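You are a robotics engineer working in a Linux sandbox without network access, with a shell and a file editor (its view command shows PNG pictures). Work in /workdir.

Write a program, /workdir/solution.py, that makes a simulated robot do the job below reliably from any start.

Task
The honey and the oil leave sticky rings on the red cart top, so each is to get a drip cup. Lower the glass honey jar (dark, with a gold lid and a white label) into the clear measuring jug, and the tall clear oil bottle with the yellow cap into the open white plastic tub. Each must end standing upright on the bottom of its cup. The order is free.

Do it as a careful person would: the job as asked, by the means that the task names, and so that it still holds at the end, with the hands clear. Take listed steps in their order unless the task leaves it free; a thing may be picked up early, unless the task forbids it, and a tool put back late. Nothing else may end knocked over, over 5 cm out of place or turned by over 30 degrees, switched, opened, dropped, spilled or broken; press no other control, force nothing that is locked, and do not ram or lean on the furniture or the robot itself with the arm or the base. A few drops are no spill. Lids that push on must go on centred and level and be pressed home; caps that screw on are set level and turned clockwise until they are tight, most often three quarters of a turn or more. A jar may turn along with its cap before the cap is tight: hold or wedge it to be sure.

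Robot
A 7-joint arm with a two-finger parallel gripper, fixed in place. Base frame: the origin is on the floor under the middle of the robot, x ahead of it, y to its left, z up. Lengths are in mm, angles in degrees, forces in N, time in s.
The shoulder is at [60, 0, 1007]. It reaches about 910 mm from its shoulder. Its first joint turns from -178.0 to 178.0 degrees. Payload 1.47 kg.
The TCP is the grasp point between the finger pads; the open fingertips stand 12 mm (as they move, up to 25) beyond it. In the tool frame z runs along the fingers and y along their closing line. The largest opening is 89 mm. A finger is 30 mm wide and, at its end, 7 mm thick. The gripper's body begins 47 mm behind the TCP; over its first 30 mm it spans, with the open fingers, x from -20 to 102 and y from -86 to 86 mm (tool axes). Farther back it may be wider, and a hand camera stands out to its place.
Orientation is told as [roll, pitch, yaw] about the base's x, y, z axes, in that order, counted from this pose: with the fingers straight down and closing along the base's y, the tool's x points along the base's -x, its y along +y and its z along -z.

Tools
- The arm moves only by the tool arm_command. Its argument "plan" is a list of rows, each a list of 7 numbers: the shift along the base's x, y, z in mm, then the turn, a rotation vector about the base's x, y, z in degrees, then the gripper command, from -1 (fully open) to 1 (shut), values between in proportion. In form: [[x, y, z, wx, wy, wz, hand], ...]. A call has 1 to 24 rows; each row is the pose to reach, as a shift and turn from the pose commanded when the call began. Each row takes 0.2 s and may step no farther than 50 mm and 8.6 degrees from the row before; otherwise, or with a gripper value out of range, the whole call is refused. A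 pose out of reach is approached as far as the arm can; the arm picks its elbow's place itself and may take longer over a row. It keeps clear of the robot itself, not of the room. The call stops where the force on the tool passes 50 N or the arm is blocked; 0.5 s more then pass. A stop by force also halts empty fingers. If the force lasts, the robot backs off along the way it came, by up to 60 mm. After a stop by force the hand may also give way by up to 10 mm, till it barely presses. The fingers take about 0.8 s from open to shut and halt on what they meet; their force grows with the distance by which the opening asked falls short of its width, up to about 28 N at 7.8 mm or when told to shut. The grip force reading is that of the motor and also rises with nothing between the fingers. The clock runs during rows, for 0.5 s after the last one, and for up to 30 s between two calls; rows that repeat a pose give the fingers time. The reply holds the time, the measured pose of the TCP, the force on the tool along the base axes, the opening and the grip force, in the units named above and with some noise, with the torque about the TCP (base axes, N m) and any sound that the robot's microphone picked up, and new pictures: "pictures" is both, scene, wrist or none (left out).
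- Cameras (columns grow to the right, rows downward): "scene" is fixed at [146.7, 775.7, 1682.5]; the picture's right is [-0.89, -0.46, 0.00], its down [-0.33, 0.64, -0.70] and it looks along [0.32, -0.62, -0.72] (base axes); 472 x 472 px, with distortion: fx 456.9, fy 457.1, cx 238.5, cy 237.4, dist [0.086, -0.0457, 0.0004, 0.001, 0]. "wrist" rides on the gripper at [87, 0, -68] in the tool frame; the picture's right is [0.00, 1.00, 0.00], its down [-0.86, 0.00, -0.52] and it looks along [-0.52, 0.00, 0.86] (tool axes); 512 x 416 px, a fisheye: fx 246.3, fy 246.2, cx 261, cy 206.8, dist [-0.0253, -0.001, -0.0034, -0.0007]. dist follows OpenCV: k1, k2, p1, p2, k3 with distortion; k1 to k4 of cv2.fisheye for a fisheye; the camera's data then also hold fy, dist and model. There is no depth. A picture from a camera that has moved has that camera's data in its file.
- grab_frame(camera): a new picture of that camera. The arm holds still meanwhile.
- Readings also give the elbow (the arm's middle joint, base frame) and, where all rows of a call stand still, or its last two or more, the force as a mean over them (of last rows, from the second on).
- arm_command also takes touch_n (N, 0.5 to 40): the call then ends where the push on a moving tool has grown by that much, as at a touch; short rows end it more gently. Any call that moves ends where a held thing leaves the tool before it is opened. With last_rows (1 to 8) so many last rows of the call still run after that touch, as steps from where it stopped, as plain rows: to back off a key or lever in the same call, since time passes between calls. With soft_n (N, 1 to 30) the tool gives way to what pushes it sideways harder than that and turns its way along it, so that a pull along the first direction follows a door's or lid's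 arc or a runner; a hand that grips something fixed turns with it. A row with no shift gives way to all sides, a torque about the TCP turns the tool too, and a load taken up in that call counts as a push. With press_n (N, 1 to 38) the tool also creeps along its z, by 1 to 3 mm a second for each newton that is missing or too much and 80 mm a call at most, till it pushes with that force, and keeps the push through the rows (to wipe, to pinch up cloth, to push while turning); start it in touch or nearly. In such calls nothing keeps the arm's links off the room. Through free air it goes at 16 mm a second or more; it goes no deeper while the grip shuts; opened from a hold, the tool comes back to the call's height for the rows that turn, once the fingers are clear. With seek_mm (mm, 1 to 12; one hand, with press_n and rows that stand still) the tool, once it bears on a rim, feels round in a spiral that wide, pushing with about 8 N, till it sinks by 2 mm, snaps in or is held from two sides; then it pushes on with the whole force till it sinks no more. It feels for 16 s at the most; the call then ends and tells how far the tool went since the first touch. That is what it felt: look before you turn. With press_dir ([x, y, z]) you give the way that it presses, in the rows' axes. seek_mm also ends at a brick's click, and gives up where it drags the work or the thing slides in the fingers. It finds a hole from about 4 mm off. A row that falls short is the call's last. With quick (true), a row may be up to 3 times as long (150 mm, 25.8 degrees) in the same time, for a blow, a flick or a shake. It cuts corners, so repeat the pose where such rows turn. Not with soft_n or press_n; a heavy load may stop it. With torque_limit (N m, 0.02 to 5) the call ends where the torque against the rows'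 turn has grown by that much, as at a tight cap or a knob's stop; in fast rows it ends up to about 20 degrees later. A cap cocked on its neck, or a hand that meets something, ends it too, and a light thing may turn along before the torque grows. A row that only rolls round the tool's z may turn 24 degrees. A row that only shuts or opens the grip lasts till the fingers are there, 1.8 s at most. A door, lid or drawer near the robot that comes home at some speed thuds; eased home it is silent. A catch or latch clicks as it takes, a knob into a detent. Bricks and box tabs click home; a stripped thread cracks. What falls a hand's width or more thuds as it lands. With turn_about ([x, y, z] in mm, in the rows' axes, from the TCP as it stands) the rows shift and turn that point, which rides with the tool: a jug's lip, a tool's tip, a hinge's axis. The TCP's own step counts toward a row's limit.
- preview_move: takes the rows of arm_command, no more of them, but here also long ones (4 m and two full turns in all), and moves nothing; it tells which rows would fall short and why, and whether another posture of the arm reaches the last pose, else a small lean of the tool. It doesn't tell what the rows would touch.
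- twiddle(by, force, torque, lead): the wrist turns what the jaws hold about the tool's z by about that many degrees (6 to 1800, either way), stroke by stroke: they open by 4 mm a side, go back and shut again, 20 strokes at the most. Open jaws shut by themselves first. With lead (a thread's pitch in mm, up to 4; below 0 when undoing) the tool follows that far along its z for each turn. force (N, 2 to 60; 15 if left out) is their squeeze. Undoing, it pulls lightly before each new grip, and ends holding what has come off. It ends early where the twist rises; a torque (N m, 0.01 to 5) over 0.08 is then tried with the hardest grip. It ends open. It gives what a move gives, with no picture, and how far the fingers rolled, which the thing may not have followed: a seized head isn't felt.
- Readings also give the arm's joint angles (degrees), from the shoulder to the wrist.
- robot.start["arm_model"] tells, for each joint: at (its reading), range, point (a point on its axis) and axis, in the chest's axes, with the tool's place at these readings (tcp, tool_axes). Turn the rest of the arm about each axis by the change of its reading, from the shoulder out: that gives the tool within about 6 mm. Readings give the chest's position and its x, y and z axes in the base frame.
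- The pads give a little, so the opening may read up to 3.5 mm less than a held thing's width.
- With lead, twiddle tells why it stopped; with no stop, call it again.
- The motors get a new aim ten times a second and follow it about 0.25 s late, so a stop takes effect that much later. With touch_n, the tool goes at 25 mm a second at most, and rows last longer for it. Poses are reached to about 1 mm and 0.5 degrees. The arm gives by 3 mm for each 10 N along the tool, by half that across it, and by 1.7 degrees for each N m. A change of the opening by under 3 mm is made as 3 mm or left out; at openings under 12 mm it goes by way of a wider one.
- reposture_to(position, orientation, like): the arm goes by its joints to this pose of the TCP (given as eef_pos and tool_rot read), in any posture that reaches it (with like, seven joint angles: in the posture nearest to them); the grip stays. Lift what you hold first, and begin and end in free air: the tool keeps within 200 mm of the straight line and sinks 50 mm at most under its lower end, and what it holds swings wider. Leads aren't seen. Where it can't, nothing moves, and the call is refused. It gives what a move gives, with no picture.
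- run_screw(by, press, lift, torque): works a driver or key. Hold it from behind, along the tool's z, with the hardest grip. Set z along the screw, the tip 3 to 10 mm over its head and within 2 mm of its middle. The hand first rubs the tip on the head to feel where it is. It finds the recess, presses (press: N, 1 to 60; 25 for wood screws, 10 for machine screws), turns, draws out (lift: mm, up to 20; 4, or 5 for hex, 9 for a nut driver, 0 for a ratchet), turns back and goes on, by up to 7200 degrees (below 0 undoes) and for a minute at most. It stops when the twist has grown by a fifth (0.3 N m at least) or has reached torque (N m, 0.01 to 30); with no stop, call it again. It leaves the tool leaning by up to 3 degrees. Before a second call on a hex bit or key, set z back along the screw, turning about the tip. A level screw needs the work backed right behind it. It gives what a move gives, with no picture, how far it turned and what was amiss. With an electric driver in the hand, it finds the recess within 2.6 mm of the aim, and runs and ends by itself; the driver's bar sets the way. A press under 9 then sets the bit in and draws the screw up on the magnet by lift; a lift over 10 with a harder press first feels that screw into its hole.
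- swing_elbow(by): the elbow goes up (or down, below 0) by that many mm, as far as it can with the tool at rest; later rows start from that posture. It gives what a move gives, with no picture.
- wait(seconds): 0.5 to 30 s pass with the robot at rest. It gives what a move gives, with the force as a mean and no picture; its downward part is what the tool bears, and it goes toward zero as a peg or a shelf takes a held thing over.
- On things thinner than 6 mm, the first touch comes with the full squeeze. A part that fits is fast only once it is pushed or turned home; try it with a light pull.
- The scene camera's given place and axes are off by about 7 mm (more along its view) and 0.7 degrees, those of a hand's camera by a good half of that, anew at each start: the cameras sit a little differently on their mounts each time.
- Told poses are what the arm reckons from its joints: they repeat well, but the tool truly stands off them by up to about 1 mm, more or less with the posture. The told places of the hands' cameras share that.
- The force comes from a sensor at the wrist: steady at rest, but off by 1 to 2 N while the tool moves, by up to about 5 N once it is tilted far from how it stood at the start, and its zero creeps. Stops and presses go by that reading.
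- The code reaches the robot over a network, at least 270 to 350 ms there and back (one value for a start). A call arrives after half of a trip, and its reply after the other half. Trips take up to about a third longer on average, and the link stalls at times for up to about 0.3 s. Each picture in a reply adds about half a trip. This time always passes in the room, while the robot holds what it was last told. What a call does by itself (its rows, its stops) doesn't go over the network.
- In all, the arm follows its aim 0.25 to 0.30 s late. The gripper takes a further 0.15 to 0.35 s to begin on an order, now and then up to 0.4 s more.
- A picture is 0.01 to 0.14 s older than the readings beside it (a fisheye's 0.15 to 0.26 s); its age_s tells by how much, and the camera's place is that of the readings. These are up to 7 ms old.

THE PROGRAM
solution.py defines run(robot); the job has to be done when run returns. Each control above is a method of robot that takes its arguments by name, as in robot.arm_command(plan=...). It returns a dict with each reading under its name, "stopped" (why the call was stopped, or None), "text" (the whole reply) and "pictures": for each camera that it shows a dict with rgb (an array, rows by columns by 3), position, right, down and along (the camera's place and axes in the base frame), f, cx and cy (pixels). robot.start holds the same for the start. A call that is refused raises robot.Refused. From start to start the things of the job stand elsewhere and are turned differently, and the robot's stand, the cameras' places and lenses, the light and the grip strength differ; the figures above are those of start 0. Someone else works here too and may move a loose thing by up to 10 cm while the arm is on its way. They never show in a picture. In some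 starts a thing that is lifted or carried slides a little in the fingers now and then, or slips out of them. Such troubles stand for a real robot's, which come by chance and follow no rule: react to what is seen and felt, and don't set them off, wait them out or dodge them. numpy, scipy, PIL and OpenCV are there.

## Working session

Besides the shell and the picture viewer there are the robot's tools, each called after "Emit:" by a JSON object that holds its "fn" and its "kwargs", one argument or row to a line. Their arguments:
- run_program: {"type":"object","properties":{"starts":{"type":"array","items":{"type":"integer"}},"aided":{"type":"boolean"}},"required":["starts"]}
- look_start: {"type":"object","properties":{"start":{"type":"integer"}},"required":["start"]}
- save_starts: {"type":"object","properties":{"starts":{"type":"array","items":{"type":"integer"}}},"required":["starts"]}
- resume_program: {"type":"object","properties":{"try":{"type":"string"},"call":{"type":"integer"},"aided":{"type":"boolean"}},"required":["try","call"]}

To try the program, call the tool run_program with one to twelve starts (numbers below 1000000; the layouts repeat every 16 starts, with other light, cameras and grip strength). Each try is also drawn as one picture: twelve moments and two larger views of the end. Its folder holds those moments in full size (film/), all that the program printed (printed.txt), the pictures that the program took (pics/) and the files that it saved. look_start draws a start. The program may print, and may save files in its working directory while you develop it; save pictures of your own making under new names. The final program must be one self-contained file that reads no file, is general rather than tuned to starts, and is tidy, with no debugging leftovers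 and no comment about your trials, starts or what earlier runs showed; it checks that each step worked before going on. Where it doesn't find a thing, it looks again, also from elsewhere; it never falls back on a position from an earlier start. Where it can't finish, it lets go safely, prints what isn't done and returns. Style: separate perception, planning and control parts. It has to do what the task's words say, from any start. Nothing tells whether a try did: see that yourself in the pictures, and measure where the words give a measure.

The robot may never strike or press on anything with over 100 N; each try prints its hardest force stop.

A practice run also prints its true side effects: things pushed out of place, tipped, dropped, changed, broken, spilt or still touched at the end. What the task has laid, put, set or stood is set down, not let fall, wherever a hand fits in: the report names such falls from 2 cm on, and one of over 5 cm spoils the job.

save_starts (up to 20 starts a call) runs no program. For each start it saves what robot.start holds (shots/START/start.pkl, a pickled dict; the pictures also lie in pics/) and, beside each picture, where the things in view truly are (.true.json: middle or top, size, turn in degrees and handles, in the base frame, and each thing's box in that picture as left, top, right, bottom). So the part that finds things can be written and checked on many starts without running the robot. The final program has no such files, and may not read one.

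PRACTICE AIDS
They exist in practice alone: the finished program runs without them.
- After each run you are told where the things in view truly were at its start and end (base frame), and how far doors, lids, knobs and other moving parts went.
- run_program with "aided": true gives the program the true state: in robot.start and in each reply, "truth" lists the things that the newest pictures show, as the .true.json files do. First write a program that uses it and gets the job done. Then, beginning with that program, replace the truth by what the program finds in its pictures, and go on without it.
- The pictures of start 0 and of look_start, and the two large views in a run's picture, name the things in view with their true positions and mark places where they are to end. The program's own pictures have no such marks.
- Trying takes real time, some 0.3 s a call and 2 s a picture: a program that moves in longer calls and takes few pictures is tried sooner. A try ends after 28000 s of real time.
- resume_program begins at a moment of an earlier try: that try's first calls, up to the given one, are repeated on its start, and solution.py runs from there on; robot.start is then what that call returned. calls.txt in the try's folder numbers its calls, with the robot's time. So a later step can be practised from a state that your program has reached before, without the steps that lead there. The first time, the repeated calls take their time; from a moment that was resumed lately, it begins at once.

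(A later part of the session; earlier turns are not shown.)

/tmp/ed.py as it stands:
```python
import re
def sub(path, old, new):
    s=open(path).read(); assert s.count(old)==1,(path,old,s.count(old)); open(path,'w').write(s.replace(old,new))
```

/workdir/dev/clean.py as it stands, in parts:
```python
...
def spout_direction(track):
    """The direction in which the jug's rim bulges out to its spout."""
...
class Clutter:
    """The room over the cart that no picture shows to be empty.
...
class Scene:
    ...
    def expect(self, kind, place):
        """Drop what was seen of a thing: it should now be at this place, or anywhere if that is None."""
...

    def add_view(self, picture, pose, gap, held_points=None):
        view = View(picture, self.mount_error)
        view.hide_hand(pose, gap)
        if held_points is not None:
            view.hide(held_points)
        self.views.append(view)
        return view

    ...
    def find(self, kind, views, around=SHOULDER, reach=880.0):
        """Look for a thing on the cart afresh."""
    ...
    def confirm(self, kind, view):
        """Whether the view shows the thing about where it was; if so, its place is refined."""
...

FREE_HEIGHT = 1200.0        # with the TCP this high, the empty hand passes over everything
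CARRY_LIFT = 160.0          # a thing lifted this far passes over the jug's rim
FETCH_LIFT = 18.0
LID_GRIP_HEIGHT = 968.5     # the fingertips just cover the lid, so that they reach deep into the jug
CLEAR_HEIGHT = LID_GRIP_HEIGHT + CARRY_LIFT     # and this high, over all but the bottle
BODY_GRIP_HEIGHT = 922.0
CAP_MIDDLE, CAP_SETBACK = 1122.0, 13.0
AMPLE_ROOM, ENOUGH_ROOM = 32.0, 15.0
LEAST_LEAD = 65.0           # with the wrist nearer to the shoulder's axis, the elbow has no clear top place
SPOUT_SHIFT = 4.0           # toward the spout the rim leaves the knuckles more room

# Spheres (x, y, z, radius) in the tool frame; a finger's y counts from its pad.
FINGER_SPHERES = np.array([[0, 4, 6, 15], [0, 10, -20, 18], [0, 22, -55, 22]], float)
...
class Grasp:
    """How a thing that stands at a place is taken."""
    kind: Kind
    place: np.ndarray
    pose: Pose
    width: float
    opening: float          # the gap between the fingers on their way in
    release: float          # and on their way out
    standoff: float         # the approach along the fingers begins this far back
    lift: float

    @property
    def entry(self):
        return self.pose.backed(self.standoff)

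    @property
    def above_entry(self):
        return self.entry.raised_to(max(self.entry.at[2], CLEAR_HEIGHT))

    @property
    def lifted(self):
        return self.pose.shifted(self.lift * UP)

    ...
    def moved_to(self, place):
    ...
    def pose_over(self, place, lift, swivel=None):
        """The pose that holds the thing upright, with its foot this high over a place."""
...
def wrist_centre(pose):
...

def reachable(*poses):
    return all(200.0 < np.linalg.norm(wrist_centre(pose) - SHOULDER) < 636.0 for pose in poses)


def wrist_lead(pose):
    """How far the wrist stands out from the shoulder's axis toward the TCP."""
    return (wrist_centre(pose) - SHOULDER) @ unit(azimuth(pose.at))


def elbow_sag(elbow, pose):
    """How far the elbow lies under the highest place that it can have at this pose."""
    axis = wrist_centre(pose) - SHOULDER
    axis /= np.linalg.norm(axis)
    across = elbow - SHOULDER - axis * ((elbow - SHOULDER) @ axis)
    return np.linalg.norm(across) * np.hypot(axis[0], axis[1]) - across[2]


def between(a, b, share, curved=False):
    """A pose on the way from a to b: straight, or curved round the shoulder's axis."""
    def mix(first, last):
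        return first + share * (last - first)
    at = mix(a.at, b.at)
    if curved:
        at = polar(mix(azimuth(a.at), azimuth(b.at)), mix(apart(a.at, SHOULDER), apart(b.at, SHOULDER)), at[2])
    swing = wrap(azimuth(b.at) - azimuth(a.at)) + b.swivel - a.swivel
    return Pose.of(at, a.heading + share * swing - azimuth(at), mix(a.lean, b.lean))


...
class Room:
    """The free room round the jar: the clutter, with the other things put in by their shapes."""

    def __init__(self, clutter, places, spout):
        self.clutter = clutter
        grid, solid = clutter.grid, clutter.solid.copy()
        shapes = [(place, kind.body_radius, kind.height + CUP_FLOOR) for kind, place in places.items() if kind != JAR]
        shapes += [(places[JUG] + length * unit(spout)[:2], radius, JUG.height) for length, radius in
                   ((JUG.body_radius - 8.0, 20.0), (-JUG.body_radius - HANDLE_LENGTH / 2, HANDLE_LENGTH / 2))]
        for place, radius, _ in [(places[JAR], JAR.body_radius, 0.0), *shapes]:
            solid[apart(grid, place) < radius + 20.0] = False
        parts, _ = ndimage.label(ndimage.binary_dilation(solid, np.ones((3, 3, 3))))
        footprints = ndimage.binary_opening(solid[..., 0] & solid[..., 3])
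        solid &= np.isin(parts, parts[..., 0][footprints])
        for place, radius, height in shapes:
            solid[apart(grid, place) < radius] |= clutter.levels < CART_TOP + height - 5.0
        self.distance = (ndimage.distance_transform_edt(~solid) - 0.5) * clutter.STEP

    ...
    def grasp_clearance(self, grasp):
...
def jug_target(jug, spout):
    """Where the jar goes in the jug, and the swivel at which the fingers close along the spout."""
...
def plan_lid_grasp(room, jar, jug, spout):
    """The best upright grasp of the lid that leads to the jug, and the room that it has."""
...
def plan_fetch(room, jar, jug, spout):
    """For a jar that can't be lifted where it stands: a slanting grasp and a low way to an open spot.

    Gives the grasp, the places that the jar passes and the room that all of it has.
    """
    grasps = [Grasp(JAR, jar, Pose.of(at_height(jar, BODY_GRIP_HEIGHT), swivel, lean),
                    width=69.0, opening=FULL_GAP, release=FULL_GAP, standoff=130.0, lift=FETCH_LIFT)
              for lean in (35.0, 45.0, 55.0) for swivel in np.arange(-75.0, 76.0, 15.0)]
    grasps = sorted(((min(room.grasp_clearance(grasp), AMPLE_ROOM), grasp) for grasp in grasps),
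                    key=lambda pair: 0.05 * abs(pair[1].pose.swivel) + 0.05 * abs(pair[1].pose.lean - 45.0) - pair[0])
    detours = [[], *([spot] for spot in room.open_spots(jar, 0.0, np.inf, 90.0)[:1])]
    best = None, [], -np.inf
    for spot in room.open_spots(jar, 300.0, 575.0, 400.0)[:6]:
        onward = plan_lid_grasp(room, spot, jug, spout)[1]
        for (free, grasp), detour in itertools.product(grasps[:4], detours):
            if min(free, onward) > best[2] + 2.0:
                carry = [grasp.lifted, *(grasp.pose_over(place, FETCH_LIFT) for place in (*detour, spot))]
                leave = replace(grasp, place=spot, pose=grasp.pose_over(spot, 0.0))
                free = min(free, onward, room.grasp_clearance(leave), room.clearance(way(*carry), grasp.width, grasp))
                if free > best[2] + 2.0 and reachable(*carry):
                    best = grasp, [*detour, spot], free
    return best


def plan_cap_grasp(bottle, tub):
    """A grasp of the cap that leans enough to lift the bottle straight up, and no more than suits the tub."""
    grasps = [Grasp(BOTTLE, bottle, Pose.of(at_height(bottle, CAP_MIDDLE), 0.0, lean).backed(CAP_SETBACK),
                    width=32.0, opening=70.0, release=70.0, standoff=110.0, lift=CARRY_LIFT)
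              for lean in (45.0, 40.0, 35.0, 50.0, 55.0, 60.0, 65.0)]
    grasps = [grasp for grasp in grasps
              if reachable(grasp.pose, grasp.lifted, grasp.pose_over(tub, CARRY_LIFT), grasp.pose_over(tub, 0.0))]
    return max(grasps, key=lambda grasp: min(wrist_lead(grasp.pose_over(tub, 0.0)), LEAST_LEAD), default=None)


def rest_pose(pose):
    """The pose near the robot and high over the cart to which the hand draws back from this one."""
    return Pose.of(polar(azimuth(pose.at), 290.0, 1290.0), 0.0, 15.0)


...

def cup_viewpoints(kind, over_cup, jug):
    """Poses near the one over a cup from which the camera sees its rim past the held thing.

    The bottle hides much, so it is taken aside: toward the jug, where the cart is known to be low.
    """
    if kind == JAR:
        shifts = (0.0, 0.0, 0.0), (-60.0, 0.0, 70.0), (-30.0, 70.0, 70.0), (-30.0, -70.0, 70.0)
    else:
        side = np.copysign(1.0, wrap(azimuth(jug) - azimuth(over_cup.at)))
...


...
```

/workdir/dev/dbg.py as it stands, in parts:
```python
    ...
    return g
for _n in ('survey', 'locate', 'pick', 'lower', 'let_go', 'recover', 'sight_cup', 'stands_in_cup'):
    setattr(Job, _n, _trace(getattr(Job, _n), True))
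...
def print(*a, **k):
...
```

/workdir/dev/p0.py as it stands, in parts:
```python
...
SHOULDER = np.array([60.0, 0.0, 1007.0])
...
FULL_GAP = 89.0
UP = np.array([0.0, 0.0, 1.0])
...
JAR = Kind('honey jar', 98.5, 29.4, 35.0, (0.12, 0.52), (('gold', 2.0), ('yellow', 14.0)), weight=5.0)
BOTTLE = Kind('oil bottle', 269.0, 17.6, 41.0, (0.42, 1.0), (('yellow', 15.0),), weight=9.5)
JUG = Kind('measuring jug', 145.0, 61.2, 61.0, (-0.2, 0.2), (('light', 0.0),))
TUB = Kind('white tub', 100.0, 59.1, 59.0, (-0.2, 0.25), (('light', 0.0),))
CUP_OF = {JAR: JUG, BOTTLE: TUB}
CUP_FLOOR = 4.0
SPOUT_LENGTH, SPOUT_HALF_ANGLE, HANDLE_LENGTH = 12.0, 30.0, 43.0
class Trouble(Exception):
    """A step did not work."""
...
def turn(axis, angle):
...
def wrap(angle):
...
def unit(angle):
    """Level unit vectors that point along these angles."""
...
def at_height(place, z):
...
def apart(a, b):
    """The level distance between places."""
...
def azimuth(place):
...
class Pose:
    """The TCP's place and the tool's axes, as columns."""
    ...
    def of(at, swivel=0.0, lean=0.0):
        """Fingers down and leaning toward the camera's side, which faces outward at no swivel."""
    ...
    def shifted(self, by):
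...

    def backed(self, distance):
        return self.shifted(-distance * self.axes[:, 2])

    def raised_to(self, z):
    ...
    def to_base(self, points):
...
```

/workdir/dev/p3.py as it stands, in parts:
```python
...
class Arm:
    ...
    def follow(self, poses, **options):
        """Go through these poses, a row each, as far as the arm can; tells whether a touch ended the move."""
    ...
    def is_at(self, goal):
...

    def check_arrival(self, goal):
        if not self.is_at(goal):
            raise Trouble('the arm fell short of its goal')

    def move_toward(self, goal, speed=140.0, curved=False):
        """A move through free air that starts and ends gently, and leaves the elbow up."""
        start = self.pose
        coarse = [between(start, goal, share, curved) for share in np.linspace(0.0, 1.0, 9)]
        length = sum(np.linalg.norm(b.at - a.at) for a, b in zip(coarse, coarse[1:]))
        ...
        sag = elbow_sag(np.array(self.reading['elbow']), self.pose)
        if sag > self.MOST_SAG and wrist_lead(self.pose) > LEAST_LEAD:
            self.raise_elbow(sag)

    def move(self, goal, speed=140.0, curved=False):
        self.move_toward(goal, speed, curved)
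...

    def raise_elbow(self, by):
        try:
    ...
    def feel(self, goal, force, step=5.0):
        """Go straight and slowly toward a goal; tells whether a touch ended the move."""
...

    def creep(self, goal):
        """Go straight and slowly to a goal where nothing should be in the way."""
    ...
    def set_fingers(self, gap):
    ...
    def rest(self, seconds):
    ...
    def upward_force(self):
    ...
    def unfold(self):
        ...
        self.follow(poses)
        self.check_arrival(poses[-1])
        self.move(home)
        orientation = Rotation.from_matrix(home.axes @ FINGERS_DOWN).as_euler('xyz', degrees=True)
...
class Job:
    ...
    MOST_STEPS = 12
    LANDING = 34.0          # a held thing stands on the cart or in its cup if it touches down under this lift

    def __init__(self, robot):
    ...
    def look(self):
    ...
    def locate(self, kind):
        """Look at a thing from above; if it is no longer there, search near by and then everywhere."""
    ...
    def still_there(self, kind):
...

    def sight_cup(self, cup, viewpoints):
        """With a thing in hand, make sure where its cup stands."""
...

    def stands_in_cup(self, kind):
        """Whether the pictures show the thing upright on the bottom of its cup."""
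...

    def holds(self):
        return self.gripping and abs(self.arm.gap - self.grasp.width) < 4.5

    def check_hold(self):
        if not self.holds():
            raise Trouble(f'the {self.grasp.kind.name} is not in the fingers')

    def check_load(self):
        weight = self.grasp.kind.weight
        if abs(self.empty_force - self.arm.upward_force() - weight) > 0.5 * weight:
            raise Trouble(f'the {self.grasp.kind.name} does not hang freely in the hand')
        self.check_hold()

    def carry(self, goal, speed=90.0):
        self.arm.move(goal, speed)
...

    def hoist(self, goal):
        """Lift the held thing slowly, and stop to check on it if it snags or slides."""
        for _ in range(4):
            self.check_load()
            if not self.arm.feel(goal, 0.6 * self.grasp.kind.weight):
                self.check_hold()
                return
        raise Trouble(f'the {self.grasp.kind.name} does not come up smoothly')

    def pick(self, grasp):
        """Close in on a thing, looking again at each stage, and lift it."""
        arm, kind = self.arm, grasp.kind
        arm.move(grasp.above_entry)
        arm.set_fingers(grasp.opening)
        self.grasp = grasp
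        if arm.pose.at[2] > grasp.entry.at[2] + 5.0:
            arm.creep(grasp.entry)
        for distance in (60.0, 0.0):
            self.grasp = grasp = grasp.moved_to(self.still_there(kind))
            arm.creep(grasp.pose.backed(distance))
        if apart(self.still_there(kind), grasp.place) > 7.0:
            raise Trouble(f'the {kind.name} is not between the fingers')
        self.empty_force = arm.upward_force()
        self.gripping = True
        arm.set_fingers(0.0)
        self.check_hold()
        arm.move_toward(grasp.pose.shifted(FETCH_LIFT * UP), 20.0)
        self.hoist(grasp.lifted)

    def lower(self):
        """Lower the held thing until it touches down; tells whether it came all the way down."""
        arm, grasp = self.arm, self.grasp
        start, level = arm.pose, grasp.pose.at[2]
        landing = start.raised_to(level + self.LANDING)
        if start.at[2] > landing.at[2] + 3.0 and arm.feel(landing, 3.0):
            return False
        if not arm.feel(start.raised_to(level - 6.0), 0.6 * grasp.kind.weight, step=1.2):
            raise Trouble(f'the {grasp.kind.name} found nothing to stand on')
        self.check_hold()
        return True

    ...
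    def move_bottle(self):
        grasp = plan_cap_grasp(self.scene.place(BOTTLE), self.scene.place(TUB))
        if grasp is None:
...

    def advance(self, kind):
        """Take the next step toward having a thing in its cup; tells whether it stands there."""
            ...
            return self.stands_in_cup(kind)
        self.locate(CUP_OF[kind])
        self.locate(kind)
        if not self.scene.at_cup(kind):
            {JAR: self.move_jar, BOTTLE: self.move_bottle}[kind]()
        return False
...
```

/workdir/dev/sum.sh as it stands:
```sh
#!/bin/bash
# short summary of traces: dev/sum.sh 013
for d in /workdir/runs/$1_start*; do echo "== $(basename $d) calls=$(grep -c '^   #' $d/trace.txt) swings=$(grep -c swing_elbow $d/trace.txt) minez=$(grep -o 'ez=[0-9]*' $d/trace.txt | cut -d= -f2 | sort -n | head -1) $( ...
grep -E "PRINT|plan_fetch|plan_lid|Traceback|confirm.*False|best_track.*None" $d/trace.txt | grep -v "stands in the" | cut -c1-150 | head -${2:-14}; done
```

View /workdir/w/hold.png

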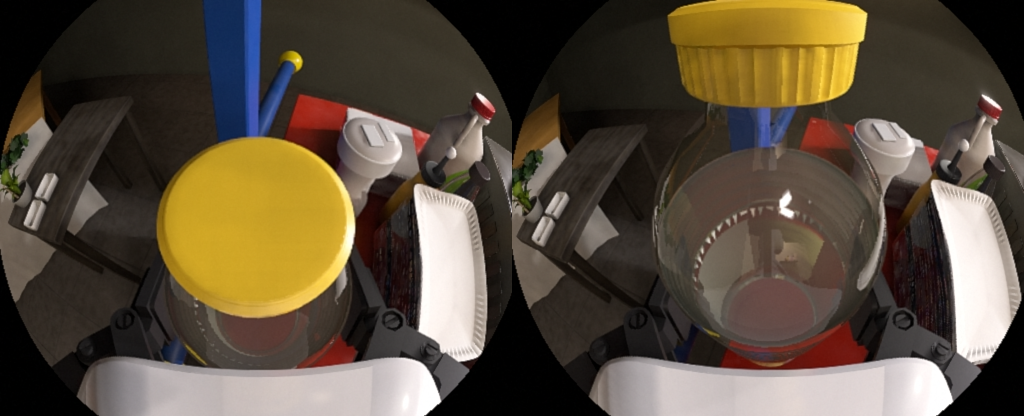

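```bash
cd /workdir; mkdir -p dev/v4 && cp dev/p?.py dev/v4/; cat > /tmp/e4.py <<'E'
import sys,re; sys.path.insert(0,'/tmp')
from ed import sub
P0='dev/p0.py';P2='dev/p2.py'; P3='dev/p3.py'
def cut(path,a,b,new):
    s=open(path).read(); i=s.index(a); j=s.index(b,i) if b else len(s); open(path,'w').write(s[:i]+new+s[j:])
sub(P0,'''    def backed(self, distance):
        return self.shifted(-distance * self.axes[:, 2])
''','''    def backed(self, distance, steeper=0.0):
        """Drawn back along the fingers, or along a line that many degrees steeper."""
        return self.shifted(self.axes @ turn('y', -steeper) @ [0.0, 0.0, -distance])
''')
cut(P2,'FREE_HEIGHT =','# Spheres','''FREE_HEIGHT = 1200.0        # with the TCP this high, the empty hand passes over everything
CARRY_LIFT = 160.0          # a thing lifted this far passes over the jug's rim
FETCH_LIFT = 18.0
LID_GRIP_HEIGHT = 968.5     # the fingertips just cover the lid, so that they reach deep into the jug
CLEAR_HEIGHT = LID_GRIP_HEIGHT + CARRY_LIFT     # and this high, over all but the bottle
JAR_GRIP_HEIGHT = 922.0
BOTTLE_GRIP_HEIGHT = 1030.0     # well over the tub's rim, and well under the bottle's shoulder
BOTTLE_SETBACK = 7.0            # keeps the palm and the camera off the bottle
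AMPLE_ROOM, ENOUGH_ROOM = 32.0, 15.0
SPOUT_SHIFT = 4.0           # toward the spout the rim leaves the knuckles more room

''')
sub(P2,'''    standoff: float         # the approach along the fingers begins this far back
    lift: float

    @property
    def entry(self):
        return self.pose.backed(self.standoff)
''','''    standoff: float         # the way in begins this far back
    lift: float
    steeper: float = 0.0    # by so much the way in is steeper than the fingers
    slack: float = 15.0     # the thing may slide this far and still be held

    @property
    def entry(self):
        return self.pose.backed(self.standoff, self.steeper)
''')
sub(P2,'''def reachable(*poses):
    return all(200.0 < np.linalg.norm(wrist_centre(pose) - SHOULDER) < 636.0 for pose in poses)
''','''def stretch(pose):
    return np.linalg.norm(wrist_centre(pose) - SHOULDER)


def reachable(*poses):
    return all(200.0 < stretch(pose) < 636.0 for pose in poses)
''')
cut(P2,'def wrist_lead','def between','''def elbow_sag(elbow, pose):
    """How far the elbow lies under its highest place; it has none while the wrist is over the shoulder."""
    axis = wrist_centre(pose) - SHOULDER
    if axis @ unit(azimuth(pose.at)) < 65.0:
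        return 0.0
    axis /= np.linalg.norm(axis)
    across = elbow - SHOULDER - axis * ((elbow - SHOULDER) @ axis)
    return np.linalg.norm(across) * np.hypot(axis[0], axis[1]) - across[2]


''')
cut(P2,'''    """The free room round the jar''','''        parts, _ = ndimage.label''','''    """The free room round a thing to be taken: the clutter, with the other things put in by their shapes."""

    def __init__(self, clutter, places, spout, taken):
        self.clutter = clutter
        grid, solid = clutter.grid, clutter.solid.copy()
        shapes = [(place, kind.body_radius, kind.height + CUP_FLOOR) for kind, place in places.items() if kind != taken]
        if JUG in places:
            shapes += [(places[JUG] + length * unit(spout)[:2], radius, JUG.height) for length, radius in
                       ((JUG.body_radius - 8.0, 20.0), (-JUG.body_radius - HANDLE_LENGTH / 2, HANDLE_LENGTH / 2))]
        for place, radius, _ in [(places[taken], taken.body_radius, 0.0), *shapes]:
            solid[apart(grid, place) < radius + 20.0] = False
''')
sub(P2,'BODY_GRIP_HEIGHT), swivel, lean)','JAR_GRIP_HEIGHT), swivel, lean)')
cut(P2,'def plan_cap_grasp','def rest_pose','''def plan_bottle_grasp(room, place):
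    """The best nearly level grasp of the bottle's body at a place, and the room that it has.

    Held so, a bottle that slides stays upright between the fingers. Near the robot the hand has to
    come in sideways, and does so from over the cart, where the room has been seen.
    """
    clutter = room.clutter
    side = np.copysign(1.0, wrap(azimuth(place) - azimuth(clutter.grid[clutter.bare].sum(0))))
    poses = [Pose.of(at_height(place, BOTTLE_GRIP_HEIGHT), side * swivel, 70.0).backed(BOTTLE_SETBACK)
             for swivel in np.arange(0.0, 91.0, 15.0)]
    grasps = [Grasp(BOTTLE, place, pose, width=76.0, opening=FULL_GAP, release=FULL_GAP, standoff=185.0,
                    lift=CARRY_LIFT, steeper=40.0, slack=45.0) for pose in poses]
    return max(((grasp, min(room.grasp_clearance(grasp), AMPLE_ROOM)) for grasp in grasps),
               key=lambda pair: pair[1] + 0.3 * min(stretch(pair[0].pose), 280.0) - 0.05 * abs(pair[0].pose.swivel))


''')
cut(P2,'def cup_viewpoints',None,'''def jug_viewpoints(over_jug):
    """Poses near the one over the jug from which the camera sees its rim past the held jar."""
    shifts = (0.0, 0.0, 0.0), (-60.0, 0.0, 70.0), (-30.0, 70.0, 70.0), (-30.0, -70.0, 70.0)
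    return list(filter(reachable, (over_jug.shifted(turn('z', over_jug.heading) @ shift) for shift in shifts)))

''')
sub(P3,' and wrist_lead(self.pose) > LEAST_LEAD','')
cut(P3,'''    def check_arrival''','''    def move_toward''','')
cut(P3,'''    def move(self, goal''','''    def raise_elbow''','''    def move(self, goal, speed=140.0):
        for _ in range(2):
            self.move_toward(goal, speed)
            if self.is_at(goal):
                return
        raise Trouble('the arm fell short of its goal')

''')
cut(P3,'''        start = self.pose
        count = int(np.linalg.norm(goal.at - start.at) / step)''','''    def creep''','''        for _ in range(2):
            start = self.pose
            count = int(np.linalg.norm(goal.at - start.at) / step) + 1
            if self.follow([between(start, goal, (k + 1) / count) for k in range(count)], touch_n=force):
                return True
            if self.is_at(goal):
                return False
        raise Trouble('the arm fell short of its goal')

''')
sub(P3,'''        self.check_arrival(poses[-1])
''','')
sub(P3,'''    LANDING = 34.0          # a held thing stands on the cart or in its cup if it touches down under this lift
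''','')
cut(P3,'''    def sight_cup''','''    def stands_in_cup''','''    def sight_jug(self, over_jug):
        """With the jar in hand, make sure where the jug stands."""
        views = []
        for pose in jug_viewpoints(over_jug):
            self.arm.move_toward(pose, 90.0)
            self.check_hold()
            views.append(self.look())
            if self.scene.confirm(JUG, views[-1]):
                return
        if not self.scene.find(JUG, views, self.scene.place(JUG), 150.0):
            raise Trouble(f'the {JUG.name} is no longer where it was')

''')
cut(P3,'''    def holds(self)''','''    def carry''','''    def check_hold(self):
        if abs(self.arm.gap - self.grasp.width) > 4.5:
            raise Trouble(f'the {self.grasp.kind.name} is not in the fingers as it should be')

    def load(self):
        """The share of the gripped thing's weight that the hand bears."""
        return (self.empty_force - self.arm.upward_force()) / self.grasp.kind.weight

''')
cut(P3,'''    def hoist''','''    def advance''','''    def hoist(self, goal):
        """Lift the held thing slowly, and stop to check on it if it snags or slides."""
        kind = self.grasp.kind
        for _ in range(4):
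            if not 0.5 < self.load() < 1.5:
                raise Trouble(f'the {kind.name} does not hang freely in the hand')
            disturbed = self.arm.feel(goal, 0.6 * kind.weight)
            self.check_hold()
            if not disturbed:
                return
        raise Trouble(f'the {kind.name} does not come up smoothly')

    def pick(self, grasp):
        """Close in on a thing, looking again at each stage, and lift it."""
        arm, kind = self.arm, grasp.kind
        arm.move(grasp.above_entry)
        arm.set_fingers(grasp.opening)
        self.grasp = grasp
        if arm.pose.at[2] > grasp.entry.at[2] + 5.0:
            arm.creep(grasp.entry)
        for distance in (0.4 * grasp.standoff, 0.0):
            self.grasp = grasp = grasp.moved_to(self.still_there(kind))
            arm.creep(grasp.pose.backed(distance, grasp.steeper))
        if kind == JAR and apart(self.still_there(kind), grasp.place) > 7.0:    # the bottle's cap is out of sight by now
            raise Trouble(f'the {kind.name} is not between the fingers')
        self.empty_force = arm.upward_force()
        self.gripping = True
        arm.set_fingers(0.0)
        self.check_hold()
        arm.move_toward(grasp.pose.shifted(FETCH_LIFT * UP), 20.0)
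        self.hoist(grasp.lifted)

    def lower(self):
        """Lower the held thing until it touches down; tells whether it came all the way down."""
        arm, grasp = self.arm, self.grasp
        start, level = arm.pose, grasp.pose.at[2]
        landing = start.raised_to(level + CUP_FLOOR + grasp.slack + 10.0)
        if start.at[2] > landing.at[2] + 3.0 and arm.feel(landing, 3.0):
            return False
        if not arm.feel(start.raised_to(level - 6.0), 0.6 * grasp.kind.weight, step=1.2):
            raise Trouble(f'the {grasp.kind.name} found nothing to stand on')
        return True

    def let_go(self):
        """Open the fingers, and take the hand back the way it came and up into free air."""
        arm, grasp = self.arm, self.grasp
        if self.gripping:
            self.scene.expect(grasp.kind, arm.pose.to_base(grasp.foot)[:2])
            arm.set_fingers(grasp.release)
            self.gripping = False
        share = (grasp.entry.at[2] - arm.pose.at[2]) / (grasp.entry.at[2] - grasp.pose.at[2])
        if share > 0.05:
            arm.move(arm.pose.backed(share * grasp.standoff, grasp.steeper), 60.0)
        if arm.pose.at[2] < CLEAR_HEIGHT - 5.0:
            arm.move(arm.pose.raised_to(CLEAR_HEIGHT))
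        arm.set_fingers(FULL_GAP)
        self.grasp = None

    def set_down(self, above):
        """Carry the held thing to this pose, and stand it on what is under it."""
        self.carry(above)
        if not self.lower():
            self.carry(above)
            raise Trouble(f'the {self.grasp.kind.name} met something on its way down')
        self.let_go()

    def recover(self):
        """Once all has come to rest, put back what the hand still bears, or set it down, and get clear."""
        arm = self.arm
        for put_back in (True, True, False):
            try:
                grasp = self.grasp
                arm.rest(1.5)
                if self.gripping and self.load() > 0.5:
                    if put_back and grasp.lift == CARRY_LIFT and apart(arm.pose.at, grasp.pose.at) > 10.0:
                        arm.move(arm.pose.raised_to(max(arm.pose.at[2], grasp.lifted.at[2])), 60.0)
                        arm.move(grasp.lifted, 90.0)
                    self.lower()
                if grasp:
                    self.let_go()
                return
            except Trouble as trouble:
                print(f'While getting clear: {trouble}.')
        arm.set_fingers(self.grasp.release)
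        raise Trouble('the hand could not get clear')

    # ---- the two transfers ----

    def room_round(self, kind):
        scene = self.scene
        places = {other: scene.place(other) for other in scene.current}
        return Room(Clutter(scene.views), places, scene.spout() if JUG in places else None, kind)

    def move_jar(self):
        """Put the jar into the jug or, if it can't be lifted where it stands, fetch it to an open spot."""
        scene, room = self.scene, self.room_round(JAR)
        jar, jug, spout = scene.place(JAR), scene.place(JUG), scene.spout()
        grasp, free = plan_lid_grasp(room, jar, jug, spout)
        if free < ENOUGH_ROOM:
            fetch, places, fetch_free = plan_fetch(room, jar, jug, spout)
            if fetch_free > max(free + 5.0, 0.0):
                self.pick(fetch)
                for place in places:
                    self.carry(self.grasp.pose_over(place, FETCH_LIFT), 60.0)
                self.set_down(self.arm.pose)
                return
        if free < 0.0:
            raise Trouble(f'there is no room to take the {JAR.name}')

        def over_jug():
            target, swivel = jug_target(scene.place(JUG), scene.spout())
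            return self.grasp.pose_over(target, CARRY_LIFT, swivel)

        self.pick(grasp)
        self.sight_jug(over_jug())
        self.set_down(over_jug())

    def move_bottle(self):
        room = self.room_round(BOTTLE)
        grasp, free = plan_bottle_grasp(room, self.scene.place(BOTTLE))
        in_tub, free_in_tub = plan_bottle_grasp(room, self.scene.place(TUB))
        if min(free, free_in_tub) < 0.0:
            raise Trouble(f'there is no room to take the {BOTTLE.name} to the {TUB.name}')
        self.pick(grasp)
        self.set_down(self.grasp.pose_over(in_tub.place, CARRY_LIFT, in_tub.pose.swivel))

''')
sub(P3,'''        self.locate(CUP_OF[kind])
        self.locate(kind)
''','''        self.locate(kind)
        self.locate(CUP_OF[kind])
''')
sub('dev/p1.py','''    def add_view(self''','''    def spout(self):
        return spout_direction(self.current[JUG])

    def add_view(self''')
sub(P3,'Clutter(scene.views)','Clutter(scene.views[-24:])')
s=open('dev/dbg.py').read().replace("'sight_cup'","'sight_jug'").replace('plan_cap_grasp','plan_bottle_grasp'); open('dev/dbg.py','w').write(s)
E
python /tmp/e4.py && dev/build.sh && python - <<'E'
import sys; sys.path.insert(0,'/workdir/dev')
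from clean import *
p=Pose.of([500,0,1030],0,70); print(p.backed(100).at-p.at, p.backed(185,40).at-p.at)
E
sed -i 's/plan_fetch|plan_lid/plan_fetch|plan_lid|plan_bot/; s/confirm\.\*False/confirm.*(jug|tub).*False/' dev/sum.sh; cat dev/t11.py | head -40
```

```text
1210 ../solution.py
[-93.96926208   0.          34.20201433] [-9.25000000e+01 -1.45629741e-14  1.60214700e+02]
import sys; sys.path.insert(0,'/workdir/dev')
exec(open('/workdir/dev/clean.py').read())
from data import *
Ls=logs()
def pose_of(r): return Pose(np.array(r['eef_pos'],float),Rotation.from_euler('xyz',r['tool_rot'],degrees=True).as_matrix()@FINGERS_DOWN)
for h in map(float,sys.argv[1:]):
    KN=dict(tub=TUB,jug=JUG,bottle=BOTTLE,jar=replace(JAR,height=h)); E=[]
    for s,L in Ls.items():
        T=truth(L); S=Scene()
        vs=[S.add_view(r['pictures']['wrist'],pose_of(r),r['finger_gap']) for r in L[1:] if 'wrist' in r['pictures'] and r['tag'] in ('survey','jar','jug')]
        for n,k in KN.items(): S.find(k,vs)
        E.append([apart(S.place(k),T[n]) if k in S.current else np.nan for n,k in KN.items()])
    E=np.array(E); print(h,'rms',np.sqrt(np.nanmean(E**2,0)).round(2),'max',np.nanmax(E,0).round(1),'missing',np.isnan(E).sum(0))
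```

```bash
cd /workdir; ls; wc -l dev/p?.py; cat dev/p0.py
```

```text
__pycache__
dev
pics
runs
shots
solution.py
start0
w
  139 dev/p0.py
  359 dev/p1.py
  261 dev/p2.py
  386 dev/p3.py
 1145 total
"""Stand the honey jar in the measuring jug and the oil bottle in the white tub.

Lengths are in mm, angles in degrees and forces in N; places are in the base frame.
"""
import itertools
from dataclasses import dataclass, replace

import cv2
import numpy as np
from scipy import ndimage, optimize
from scipy.spatial.transform import Rotation

# ======================================================================================
# The things, the robot and some geometry
# ======================================================================================

CART_TOP = 860.0
SHOULDER = np.array([60.0, 0.0, 1007.0])
FINGERS_DOWN = np.diag([-1.0, 1.0, -1.0])
FULL_GAP = 89.0
UP = np.array([0.0, 0.0, 1.0])


@dataclass(frozen=True)
class Kind:
    """A round thing that stands upright and is recognised by its top: a rim or a lid."""
    name: str
    height: float
    top_radius: float
    body_radius: float
    yellowness: tuple           # the range of View.yellow within its top
    outlines: tuple             # layers of a View that outline its top, and how far down its side each does
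    weight: float = 0.0         # 0 for a cup, which is never lifted


JAR = Kind('honey jar', 98.5, 29.4, 35.0, (0.12, 0.52), (('gold', 2.0), ('yellow', 14.0)), weight=5.0)
BOTTLE = Kind('oil bottle', 269.0, 17.6, 41.0, (0.42, 1.0), (('yellow', 15.0),), weight=9.5)
JUG = Kind('measuring jug', 145.0, 61.2, 61.0, (-0.2, 0.2), (('light', 0.0),))
TUB = Kind('white tub', 100.0, 59.1, 59.0, (-0.2, 0.25), (('light', 0.0),))
CUP_OF = {JAR: JUG, BOTTLE: TUB}
CUP_FLOOR = 4.0
SPOUT_LENGTH, SPOUT_HALF_ANGLE, HANDLE_LENGTH = 12.0, 30.0, 43.0


class Trouble(Exception):
    """A step did not work."""


class NotFound(Trouble):
    """A thing is nowhere to be seen upright on the cart."""


def turn(axis, angle):
    return Rotation.from_euler(axis, angle, degrees=True).as_matrix()


def wrap(angle):
    return (angle + 180.0) % 360.0 - 180.0


def unit(angle):
    """Level unit vectors that point along these angles."""
    angle = np.radians(angle)
    return np.stack([np.cos(angle), np.sin(angle), np.zeros_like(angle)], -1)


def at_height(place, z):
    xy = np.asarray(place, float)[..., :2]
    return np.concatenate([xy, np.broadcast_to(z, xy.shape[:-1])[..., None]], -1)


def apart(a, b):
    """The level distance between places."""
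    return np.linalg.norm(np.asarray(a)[..., :2] - np.asarray(b)[..., :2], axis=-1)


def azimuth(place):
    place = np.asarray(place)
    return np.degrees(np.arctan2(place[..., 1] - SHOULDER[1], place[..., 0] - SHOULDER[0]))


def polar(angle, distance, z):
    """The place at this azimuth and distance from the shoulder's axis."""
    return at_height(SHOULDER + distance * unit(angle), z)


def square_grid(centre, half, step):
    ticks = np.arange(-half, half + step / 2, step)
    return np.stack(np.meshgrid(centre[0] + ticks, centre[1] + ticks, indexing='ij'), -1)


def level_rings(centre, z, inner, outer):
    """Points on level rings, by direction and radius."""
    return at_height(centre, z) + unit(np.arange(0.0, 360.0, 10.0))[:, None] * np.linspace(inner, outer, 6)[:, None]


@dataclass(frozen=True, eq=False)
class Pose:
    """The TCP's place and the tool's axes, as columns."""
    at: np.ndarray
    axes: np.ndarray

    @staticmethod
    def of(at, swivel=0.0, lean=0.0):
        """Fingers down and leaning toward the camera's side, which faces outward at no swivel."""
        axes = turn('z', azimuth(at) + swivel) @ turn('y', -lean) @ turn('z', 180.0) @ FINGERS_DOWN
        return Pose(np.asarray(at, float), axes)

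    @property
    def heading(self):
        return np.degrees(np.arctan2(self.axes[1, 0], self.axes[0, 0]))

    @property
    def swivel(self):
        return wrap(self.heading - azimuth(self.at))

    @property
    def lean(self):
        return np.degrees(np.arcsin(self.axes[2, 0]))

    def shifted(self, by):
        return Pose(self.at + by, self.axes)

    def backed(self, distance, steeper=0.0):
        """Drawn back along the fingers, or along a line that many degrees steeper."""
        return self.shifted(self.axes @ turn('y', -steeper) @ [0.0, 0.0, -distance])

    def raised_to(self, z):
        return Pose(at_height(self.at, z), self.axes)

    def to_base(self, points):
        return self.at + np.asarray(points) @ self.axes.T

    def to_tool(self, points):
        return (np.asarray(points) - self.at) @ self.axes

    def turn_to(self, other):
        return Rotation.from_matrix(other.axes @ self.axes.T).as_rotvec(degrees=True)
```

```bash
cd /workdir; cat dev/p2.py
```

```text
# ======================================================================================
# Planning
# ======================================================================================

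FREE_HEIGHT = 1200.0        # with the TCP this high, the empty hand passes over everything
CARRY_LIFT = 160.0          # a thing lifted this far passes over the jug's rim
FETCH_LIFT = 18.0
LID_GRIP_HEIGHT = 968.5     # the fingertips just cover the lid, so that they reach deep into the jug
CLEAR_HEIGHT = LID_GRIP_HEIGHT + CARRY_LIFT     # and this high, over all but the bottle
JAR_GRIP_HEIGHT = 922.0
BOTTLE_GRIP_HEIGHT = 1030.0     # well over the tub's rim, and well under the bottle's shoulder
BOTTLE_SETBACK = 7.0            # keeps the palm and the camera off the bottle
AMPLE_ROOM, ENOUGH_ROOM = 32.0, 15.0
SPOUT_SHIFT = 4.0           # toward the spout the rim leaves the knuckles more room

# Spheres (x, y, z, radius) in the tool frame; a finger's y counts from its pad.
FINGER_SPHERES = np.array([[0, 4, 6, 15], [0, 10, -20, 18], [0, 22, -55, 22]], float)
BODY_SPHERES = np.array([[0, 20, -78, 38], [0, -20, -78, 38], [0, 15, -115, 42], [0, -15, -115, 42],
                         [-30, 0, -92, 30], [93, 0, -72, 31], [60, 0, -100, 22],
                         [0, 0, -160, 52], [0, 0, -205, 47], [0, 0, -250, 47]], float)


@dataclass(frozen=True, eq=False)
class Grasp:
    """How a thing that stands at a place is taken."""
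    kind: Kind
    place: np.ndarray
    pose: Pose
    width: float
    opening: float          # the gap between the fingers on their way in
    release: float          # and on their way out
    standoff: float         # the way in begins this far back
    lift: float
    steeper: float = 0.0    # by so much the way in is steeper than the fingers
    slack: float = 15.0     # the thing may slide this far and still be held

    @property
    def entry(self):
        return self.pose.backed(self.standoff, self.steeper)

    @property
    def above_entry(self):
        return self.entry.raised_to(max(self.entry.at[2], CLEAR_HEIGHT))

    @property
    def lifted(self):
        return self.pose.shifted(self.lift * UP)

    @property
    def foot(self):
        """The middle of the thing's bottom, in the tool frame."""
        return self.pose.to_tool(at_height(self.place, CART_TOP))

    def moved_to(self, place):
        return replace(self, place=place, pose=self.pose.shifted(at_height(place - self.place, 0.0)))

    def pose_over(self, place, lift, swivel=None):
        """The pose that holds the thing upright, with its foot this high over a place."""
        axes = Pose.of(at_height(place, 0.0), self.pose.swivel if swivel is None else swivel, self.pose.lean).axes
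        return Pose(at_height(place, CART_TOP + lift) - axes @ self.foot, axes)

    def held_points(self, pose):
        """The outline of the held thing when the tool has this pose."""
        kind = self.kind
        shoulder = kind.height - 2.0 * (kind.body_radius - kind.top_radius) - 10.0
        rings = [level_rings(self.place, CART_TOP + z, radius, radius)[::3, 0] for z, radius in
                 ((0.0, kind.body_radius), (shoulder / 2, kind.body_radius), (shoulder, kind.body_radius),
                  (kind.height, kind.top_radius))]
        return pose.to_base(self.pose.to_tool(np.concatenate(rings)))


def wrist_centre(pose):
    flange = pose.at - 247.0 * pose.axes[:, 2]
    inward = SHOULDER - flange
    inward -= pose.axes[:, 2] * (inward @ pose.axes[:, 2])
    return flange + 76.0 * inward / (np.linalg.norm(inward) + 1e-9)


def stretch(pose):
    return np.linalg.norm(wrist_centre(pose) - SHOULDER)


def reachable(*poses):
    return all(200.0 < stretch(pose) < 636.0 for pose in poses)


def elbow_sag(elbow, pose):
    """How far the elbow lies under its highest place; it has none while the wrist is over the shoulder."""
    axis = wrist_centre(pose) - SHOULDER
    if axis @ unit(azimuth(pose.at)) < 65.0:
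        return 0.0
    axis /= np.linalg.norm(axis)
    across = elbow - SHOULDER - axis * ((elbow - SHOULDER) @ axis)
    return np.linalg.norm(across) * np.hypot(axis[0], axis[1]) - across[2]


def between(a, b, share, curved=False):
    """A pose on the way from a to b: straight, or curved round the shoulder's axis."""
    def mix(first, last):
        return first + share * (last - first)
    at = mix(a.at, b.at)
    if curved:
        at = polar(mix(azimuth(a.at), azimuth(b.at)), mix(apart(a.at, SHOULDER), apart(b.at, SHOULDER)), at[2])
    swing = wrap(azimuth(b.at) - azimuth(a.at)) + b.swivel - a.swivel
    return Pose.of(at, a.heading + share * swing - azimuth(at), mix(a.lean, b.lean))


def way(*poses):
    """Poses at short intervals along straight moves through these poses."""
    steps = [poses[0]]
    for a, b in zip(poses, poses[1:]):
        count = int(max(np.linalg.norm(b.at - a.at) / 22.0, abs(b.swivel - a.swivel) / 12.0)) + 1
        steps += [between(a, b, (k + 1) / count) for k in range(count)]
    return steps


class Room:
    """The free room round a thing to be taken: the clutter, with the other things put in by their shapes."""

    def __init__(self, clutter, places, spout, taken):
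        self.clutter = clutter
        grid, solid = clutter.grid, clutter.solid.copy()
        shapes = [(place, kind.body_radius, kind.height + CUP_FLOOR) for kind, place in places.items() if kind != taken]
        if JUG in places:
            shapes += [(places[JUG] + length * unit(spout)[:2], radius, JUG.height) for length, radius in
                       ((JUG.body_radius - 8.0, 20.0), (-JUG.body_radius - HANDLE_LENGTH / 2, HANDLE_LENGTH / 2))]
        for place, radius, _ in [(places[taken], taken.body_radius, 0.0), *shapes]:
            solid[apart(grid, place) < radius + 20.0] = False
        parts, _ = ndimage.label(ndimage.binary_dilation(solid, np.ones((3, 3, 3))))
        footprints = ndimage.binary_opening(solid[..., 0] & solid[..., 3])
        solid &= np.isin(parts, parts[..., 0][footprints])
        for place, radius, height in shapes:
            solid[apart(grid, place) < radius] |= clutter.levels < CART_TOP + height - 5.0
        self.distance = (ndimage.distance_transform_edt(~solid) - 0.5) * clutter.STEP

    def distances(self, points):
        origin = at_height(self.clutter.grid[0, 0], self.clutter.levels[0])
        return ndimage.map_coordinates(self.distance, (points - origin).T / self.clutter.STEP, order=1, mode='nearest')

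    def clearance(self, poses, gap, grasp=None):
        """The least room that the hand, and the thing of a grasp, have at these poses."""
        fingers = FINGER_SPHERES + [0.0, gap / 2, 0.0, 0.0]
        spheres = np.concatenate([fingers, fingers * [1, -1, 1, 1], BODY_SPHERES])
        centres = np.array([[*pose.to_base(spheres[:, :3]), wrist_centre(pose)] for pose in poses])
        radii = np.tile([*spheres[:, 3], 60.0], len(poses))
        centres = centres.reshape(-1, 3)
        room = (np.minimum(self.distances(centres), centres[:, 2] - CART_TOP) - radii).min()
        if grasp:
            held = self.distances(np.concatenate([grasp.held_points(pose) for pose in poses]))
            room = min(room, held.min() + 10.0)     # its place and shape are known better than the hand's
        return room

    def grasp_clearance(self, grasp):
        poses = grasp.above_entry, grasp.entry, grasp.pose, grasp.lifted
        return self.clearance(way(*poses), grasp.opening) if reachable(*poses) else -np.inf

    def open_spots(self, jar, nearest, farthest, reach):
        """Places well inside the bare top and near the jar, the most open ones first."""
        grid = self.clutter.grid
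        bare = self.clutter.bare | (apart(grid, jar) < JAR.body_radius + 15.0)
        spots = grid[::2, ::2][ndimage.distance_transform_edt(bare)[::2, ::2] * self.clutter.STEP >= 60.0]
        spots = spots[(apart(spots, SHOULDER) > nearest) & (apart(spots, SHOULDER) < farthest) & (apart(spots, jar) < reach)]
        openness = np.minimum(self.distances(at_height(spots, CART_TOP + JUG.height)), 135.0)
        return spots[np.argsort(0.15 * apart(spots, jar) - openness)]


def jug_target(jug, spout):
    """Where the jar goes in the jug, and the swivel at which the fingers close along the spout."""
    return jug + SPOUT_SHIFT * unit(spout)[:2], (spout - azimuth(jug)) % 180.0 - 90.0


def plan_lid_grasp(room, jar, jug, spout):
    """The best upright grasp of the lid that leads to the jug, and the room that it has."""
    target, last_swivel = jug_target(jug, spout)
    best, best_room, best_merit = None, -np.inf, -np.inf
    for swivel in np.arange(-120.0, 121.0, 15.0):
        pose = Pose.of(at_height(jar, LID_GRIP_HEIGHT), swivel)
        grasp = Grasp(JAR, jar, pose, width=59.0, opening=76.0, release=64.0, standoff=CARRY_LIFT, lift=CARRY_LIFT)
        free = room.grasp_clearance(grasp)
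        if free > 0.0:
            carry = way(grasp.pose, grasp.lifted, grasp.pose_over(target, CARRY_LIFT, last_swivel))
            free = min(free, room.clearance(carry, grasp.width, grasp))
        merit = min(free, AMPLE_ROOM) - 0.03 * abs(swivel - last_swivel) - 0.02 * abs(swivel)
        if merit > best_merit:
            best, best_room, best_merit = grasp, free, merit
    return best, best_room


def plan_fetch(room, jar, jug, spout):
    """For a jar that can't be lifted where it stands: a slanting grasp and a low way to an open spot.

    Gives the grasp, the places that the jar passes and the room that all of it has.
    """
    grasps = [Grasp(JAR, jar, Pose.of(at_height(jar, JAR_GRIP_HEIGHT), swivel, lean),
                    width=69.0, opening=FULL_GAP, release=FULL_GAP, standoff=130.0, lift=FETCH_LIFT)
              for lean in (35.0, 45.0, 55.0) for swivel in np.arange(-75.0, 76.0, 15.0)]
    grasps = sorted(((min(room.grasp_clearance(grasp), AMPLE_ROOM), grasp) for grasp in grasps),
                    key=lambda pair: 0.05 * abs(pair[1].pose.swivel) + 0.05 * abs(pair[1].pose.lean - 45.0) - pair[0])
    detours = [[], *([spot] for spot in room.open_spots(jar, 0.0, np.inf, 90.0)[:1])]
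    best = None, [], -np.inf
    for spot in room.open_spots(jar, 300.0, 575.0, 400.0)[:6]:
        onward = plan_lid_grasp(room, spot, jug, spout)[1]
        for (free, grasp), detour in itertools.product(grasps[:4], detours):
            if min(free, onward) > best[2] + 2.0:
                carry = [grasp.lifted, *(grasp.pose_over(place, FETCH_LIFT) for place in (*detour, spot))]
                leave = replace(grasp, place=spot, pose=grasp.pose_over(spot, 0.0))
                free = min(free, onward, room.grasp_clearance(leave), room.clearance(way(*carry), grasp.width, grasp))
                if free > best[2] + 2.0 and reachable(*carry):
                    best = grasp, [*detour, spot], free
    return best


def plan_bottle_grasp(room, place):
    """The best nearly level grasp of the bottle's body at a place, and the room that it has.

    Held so, a bottle that slides stays upright between the fingers. Near the robot the hand has to
    come in sideways, and does so from over the cart, where the room has been seen.
    """
    clutter = room.clutter
    side = np.copysign(1.0, wrap(azimuth(place) - azimuth(clutter.grid[clutter.bare].sum(0))))
    poses = [Pose.of(at_height(place, BOTTLE_GRIP_HEIGHT), side * swivel, 70.0).backed(BOTTLE_SETBACK)
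             for swivel in np.arange(0.0, 91.0, 15.0)]
    grasps = [Grasp(BOTTLE, place, pose, width=76.0, opening=FULL_GAP, release=FULL_GAP, standoff=185.0,
                    lift=CARRY_LIFT, steeper=40.0, slack=45.0) for pose in poses]
    return max(((grasp, min(room.grasp_clearance(grasp), AMPLE_ROOM)) for grasp in grasps),
               key=lambda pair: pair[1] + 0.3 * min(stretch(pair[0].pose), 280.0) - 0.05 * abs(pair[0].pose.swivel))


def rest_pose(pose):
    """The pose near the robot and high over the cart to which the hand draws back from this one."""
    return Pose.of(polar(azimuth(pose.at), 290.0, 1290.0), 0.0, 15.0)


def survey_poses(azimuths, outer):
    """A sweep over the cart, with the camera turned farther out and nearer in by turns."""
    angles = np.linspace(*azimuths, int(abs(azimuths[1] - azimuths[0]) / 14.0) + 2)
    stances = ((440.0, 25.0), (440.0, 45.0)) if outer else ((340.0, 46.0), (300.0, 30.0))
    return [Pose.of(polar(angle, distance, 1280.0), 0.0, lean)
            for angle, (distance, lean) in zip(angles, itertools.cycle(stances))]


def overhead_poses(kind, place, spread=110.0):
    """Poses from which the empty hand's camera looks down on a place, from its left to its right."""
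    z = max(FREE_HEIGHT, CART_TOP + kind.height + 120.0)
    poses = []
    for side, back in ((1.0, 60.0), (0.0, 20.0), (-1.0, 60.0)):
        aside = side * np.arctan2(spread, apart(place, SHOULDER))
        wanted = apart(place, SHOULDER) * np.cos(aside) - back - (80.0 if kind == BOTTLE else 0.0)
        nearer = [Pose.of(polar(azimuth(place) + np.degrees(aside), distance, z), 0.0,
                          np.interp(distance, (240.0, 360.0), (12.0, 35.0)))
                  for distance in (*np.arange(wanted, 240.0, -10.0), 240.0)]
        poses.append(next(filter(reachable, nearer)))
    return poses


def jug_viewpoints(over_jug):
    """Poses near the one over the jug from which the camera sees its rim past the held jar."""
    shifts = (0.0, 0.0, 0.0), (-60.0, 0.0, 70.0), (-30.0, 70.0, 70.0), (-30.0, -70.0, 70.0)
    return list(filter(reachable, (over_jug.shifted(turn('z', over_jug.heading) @ shift) for shift in shifts)))
```

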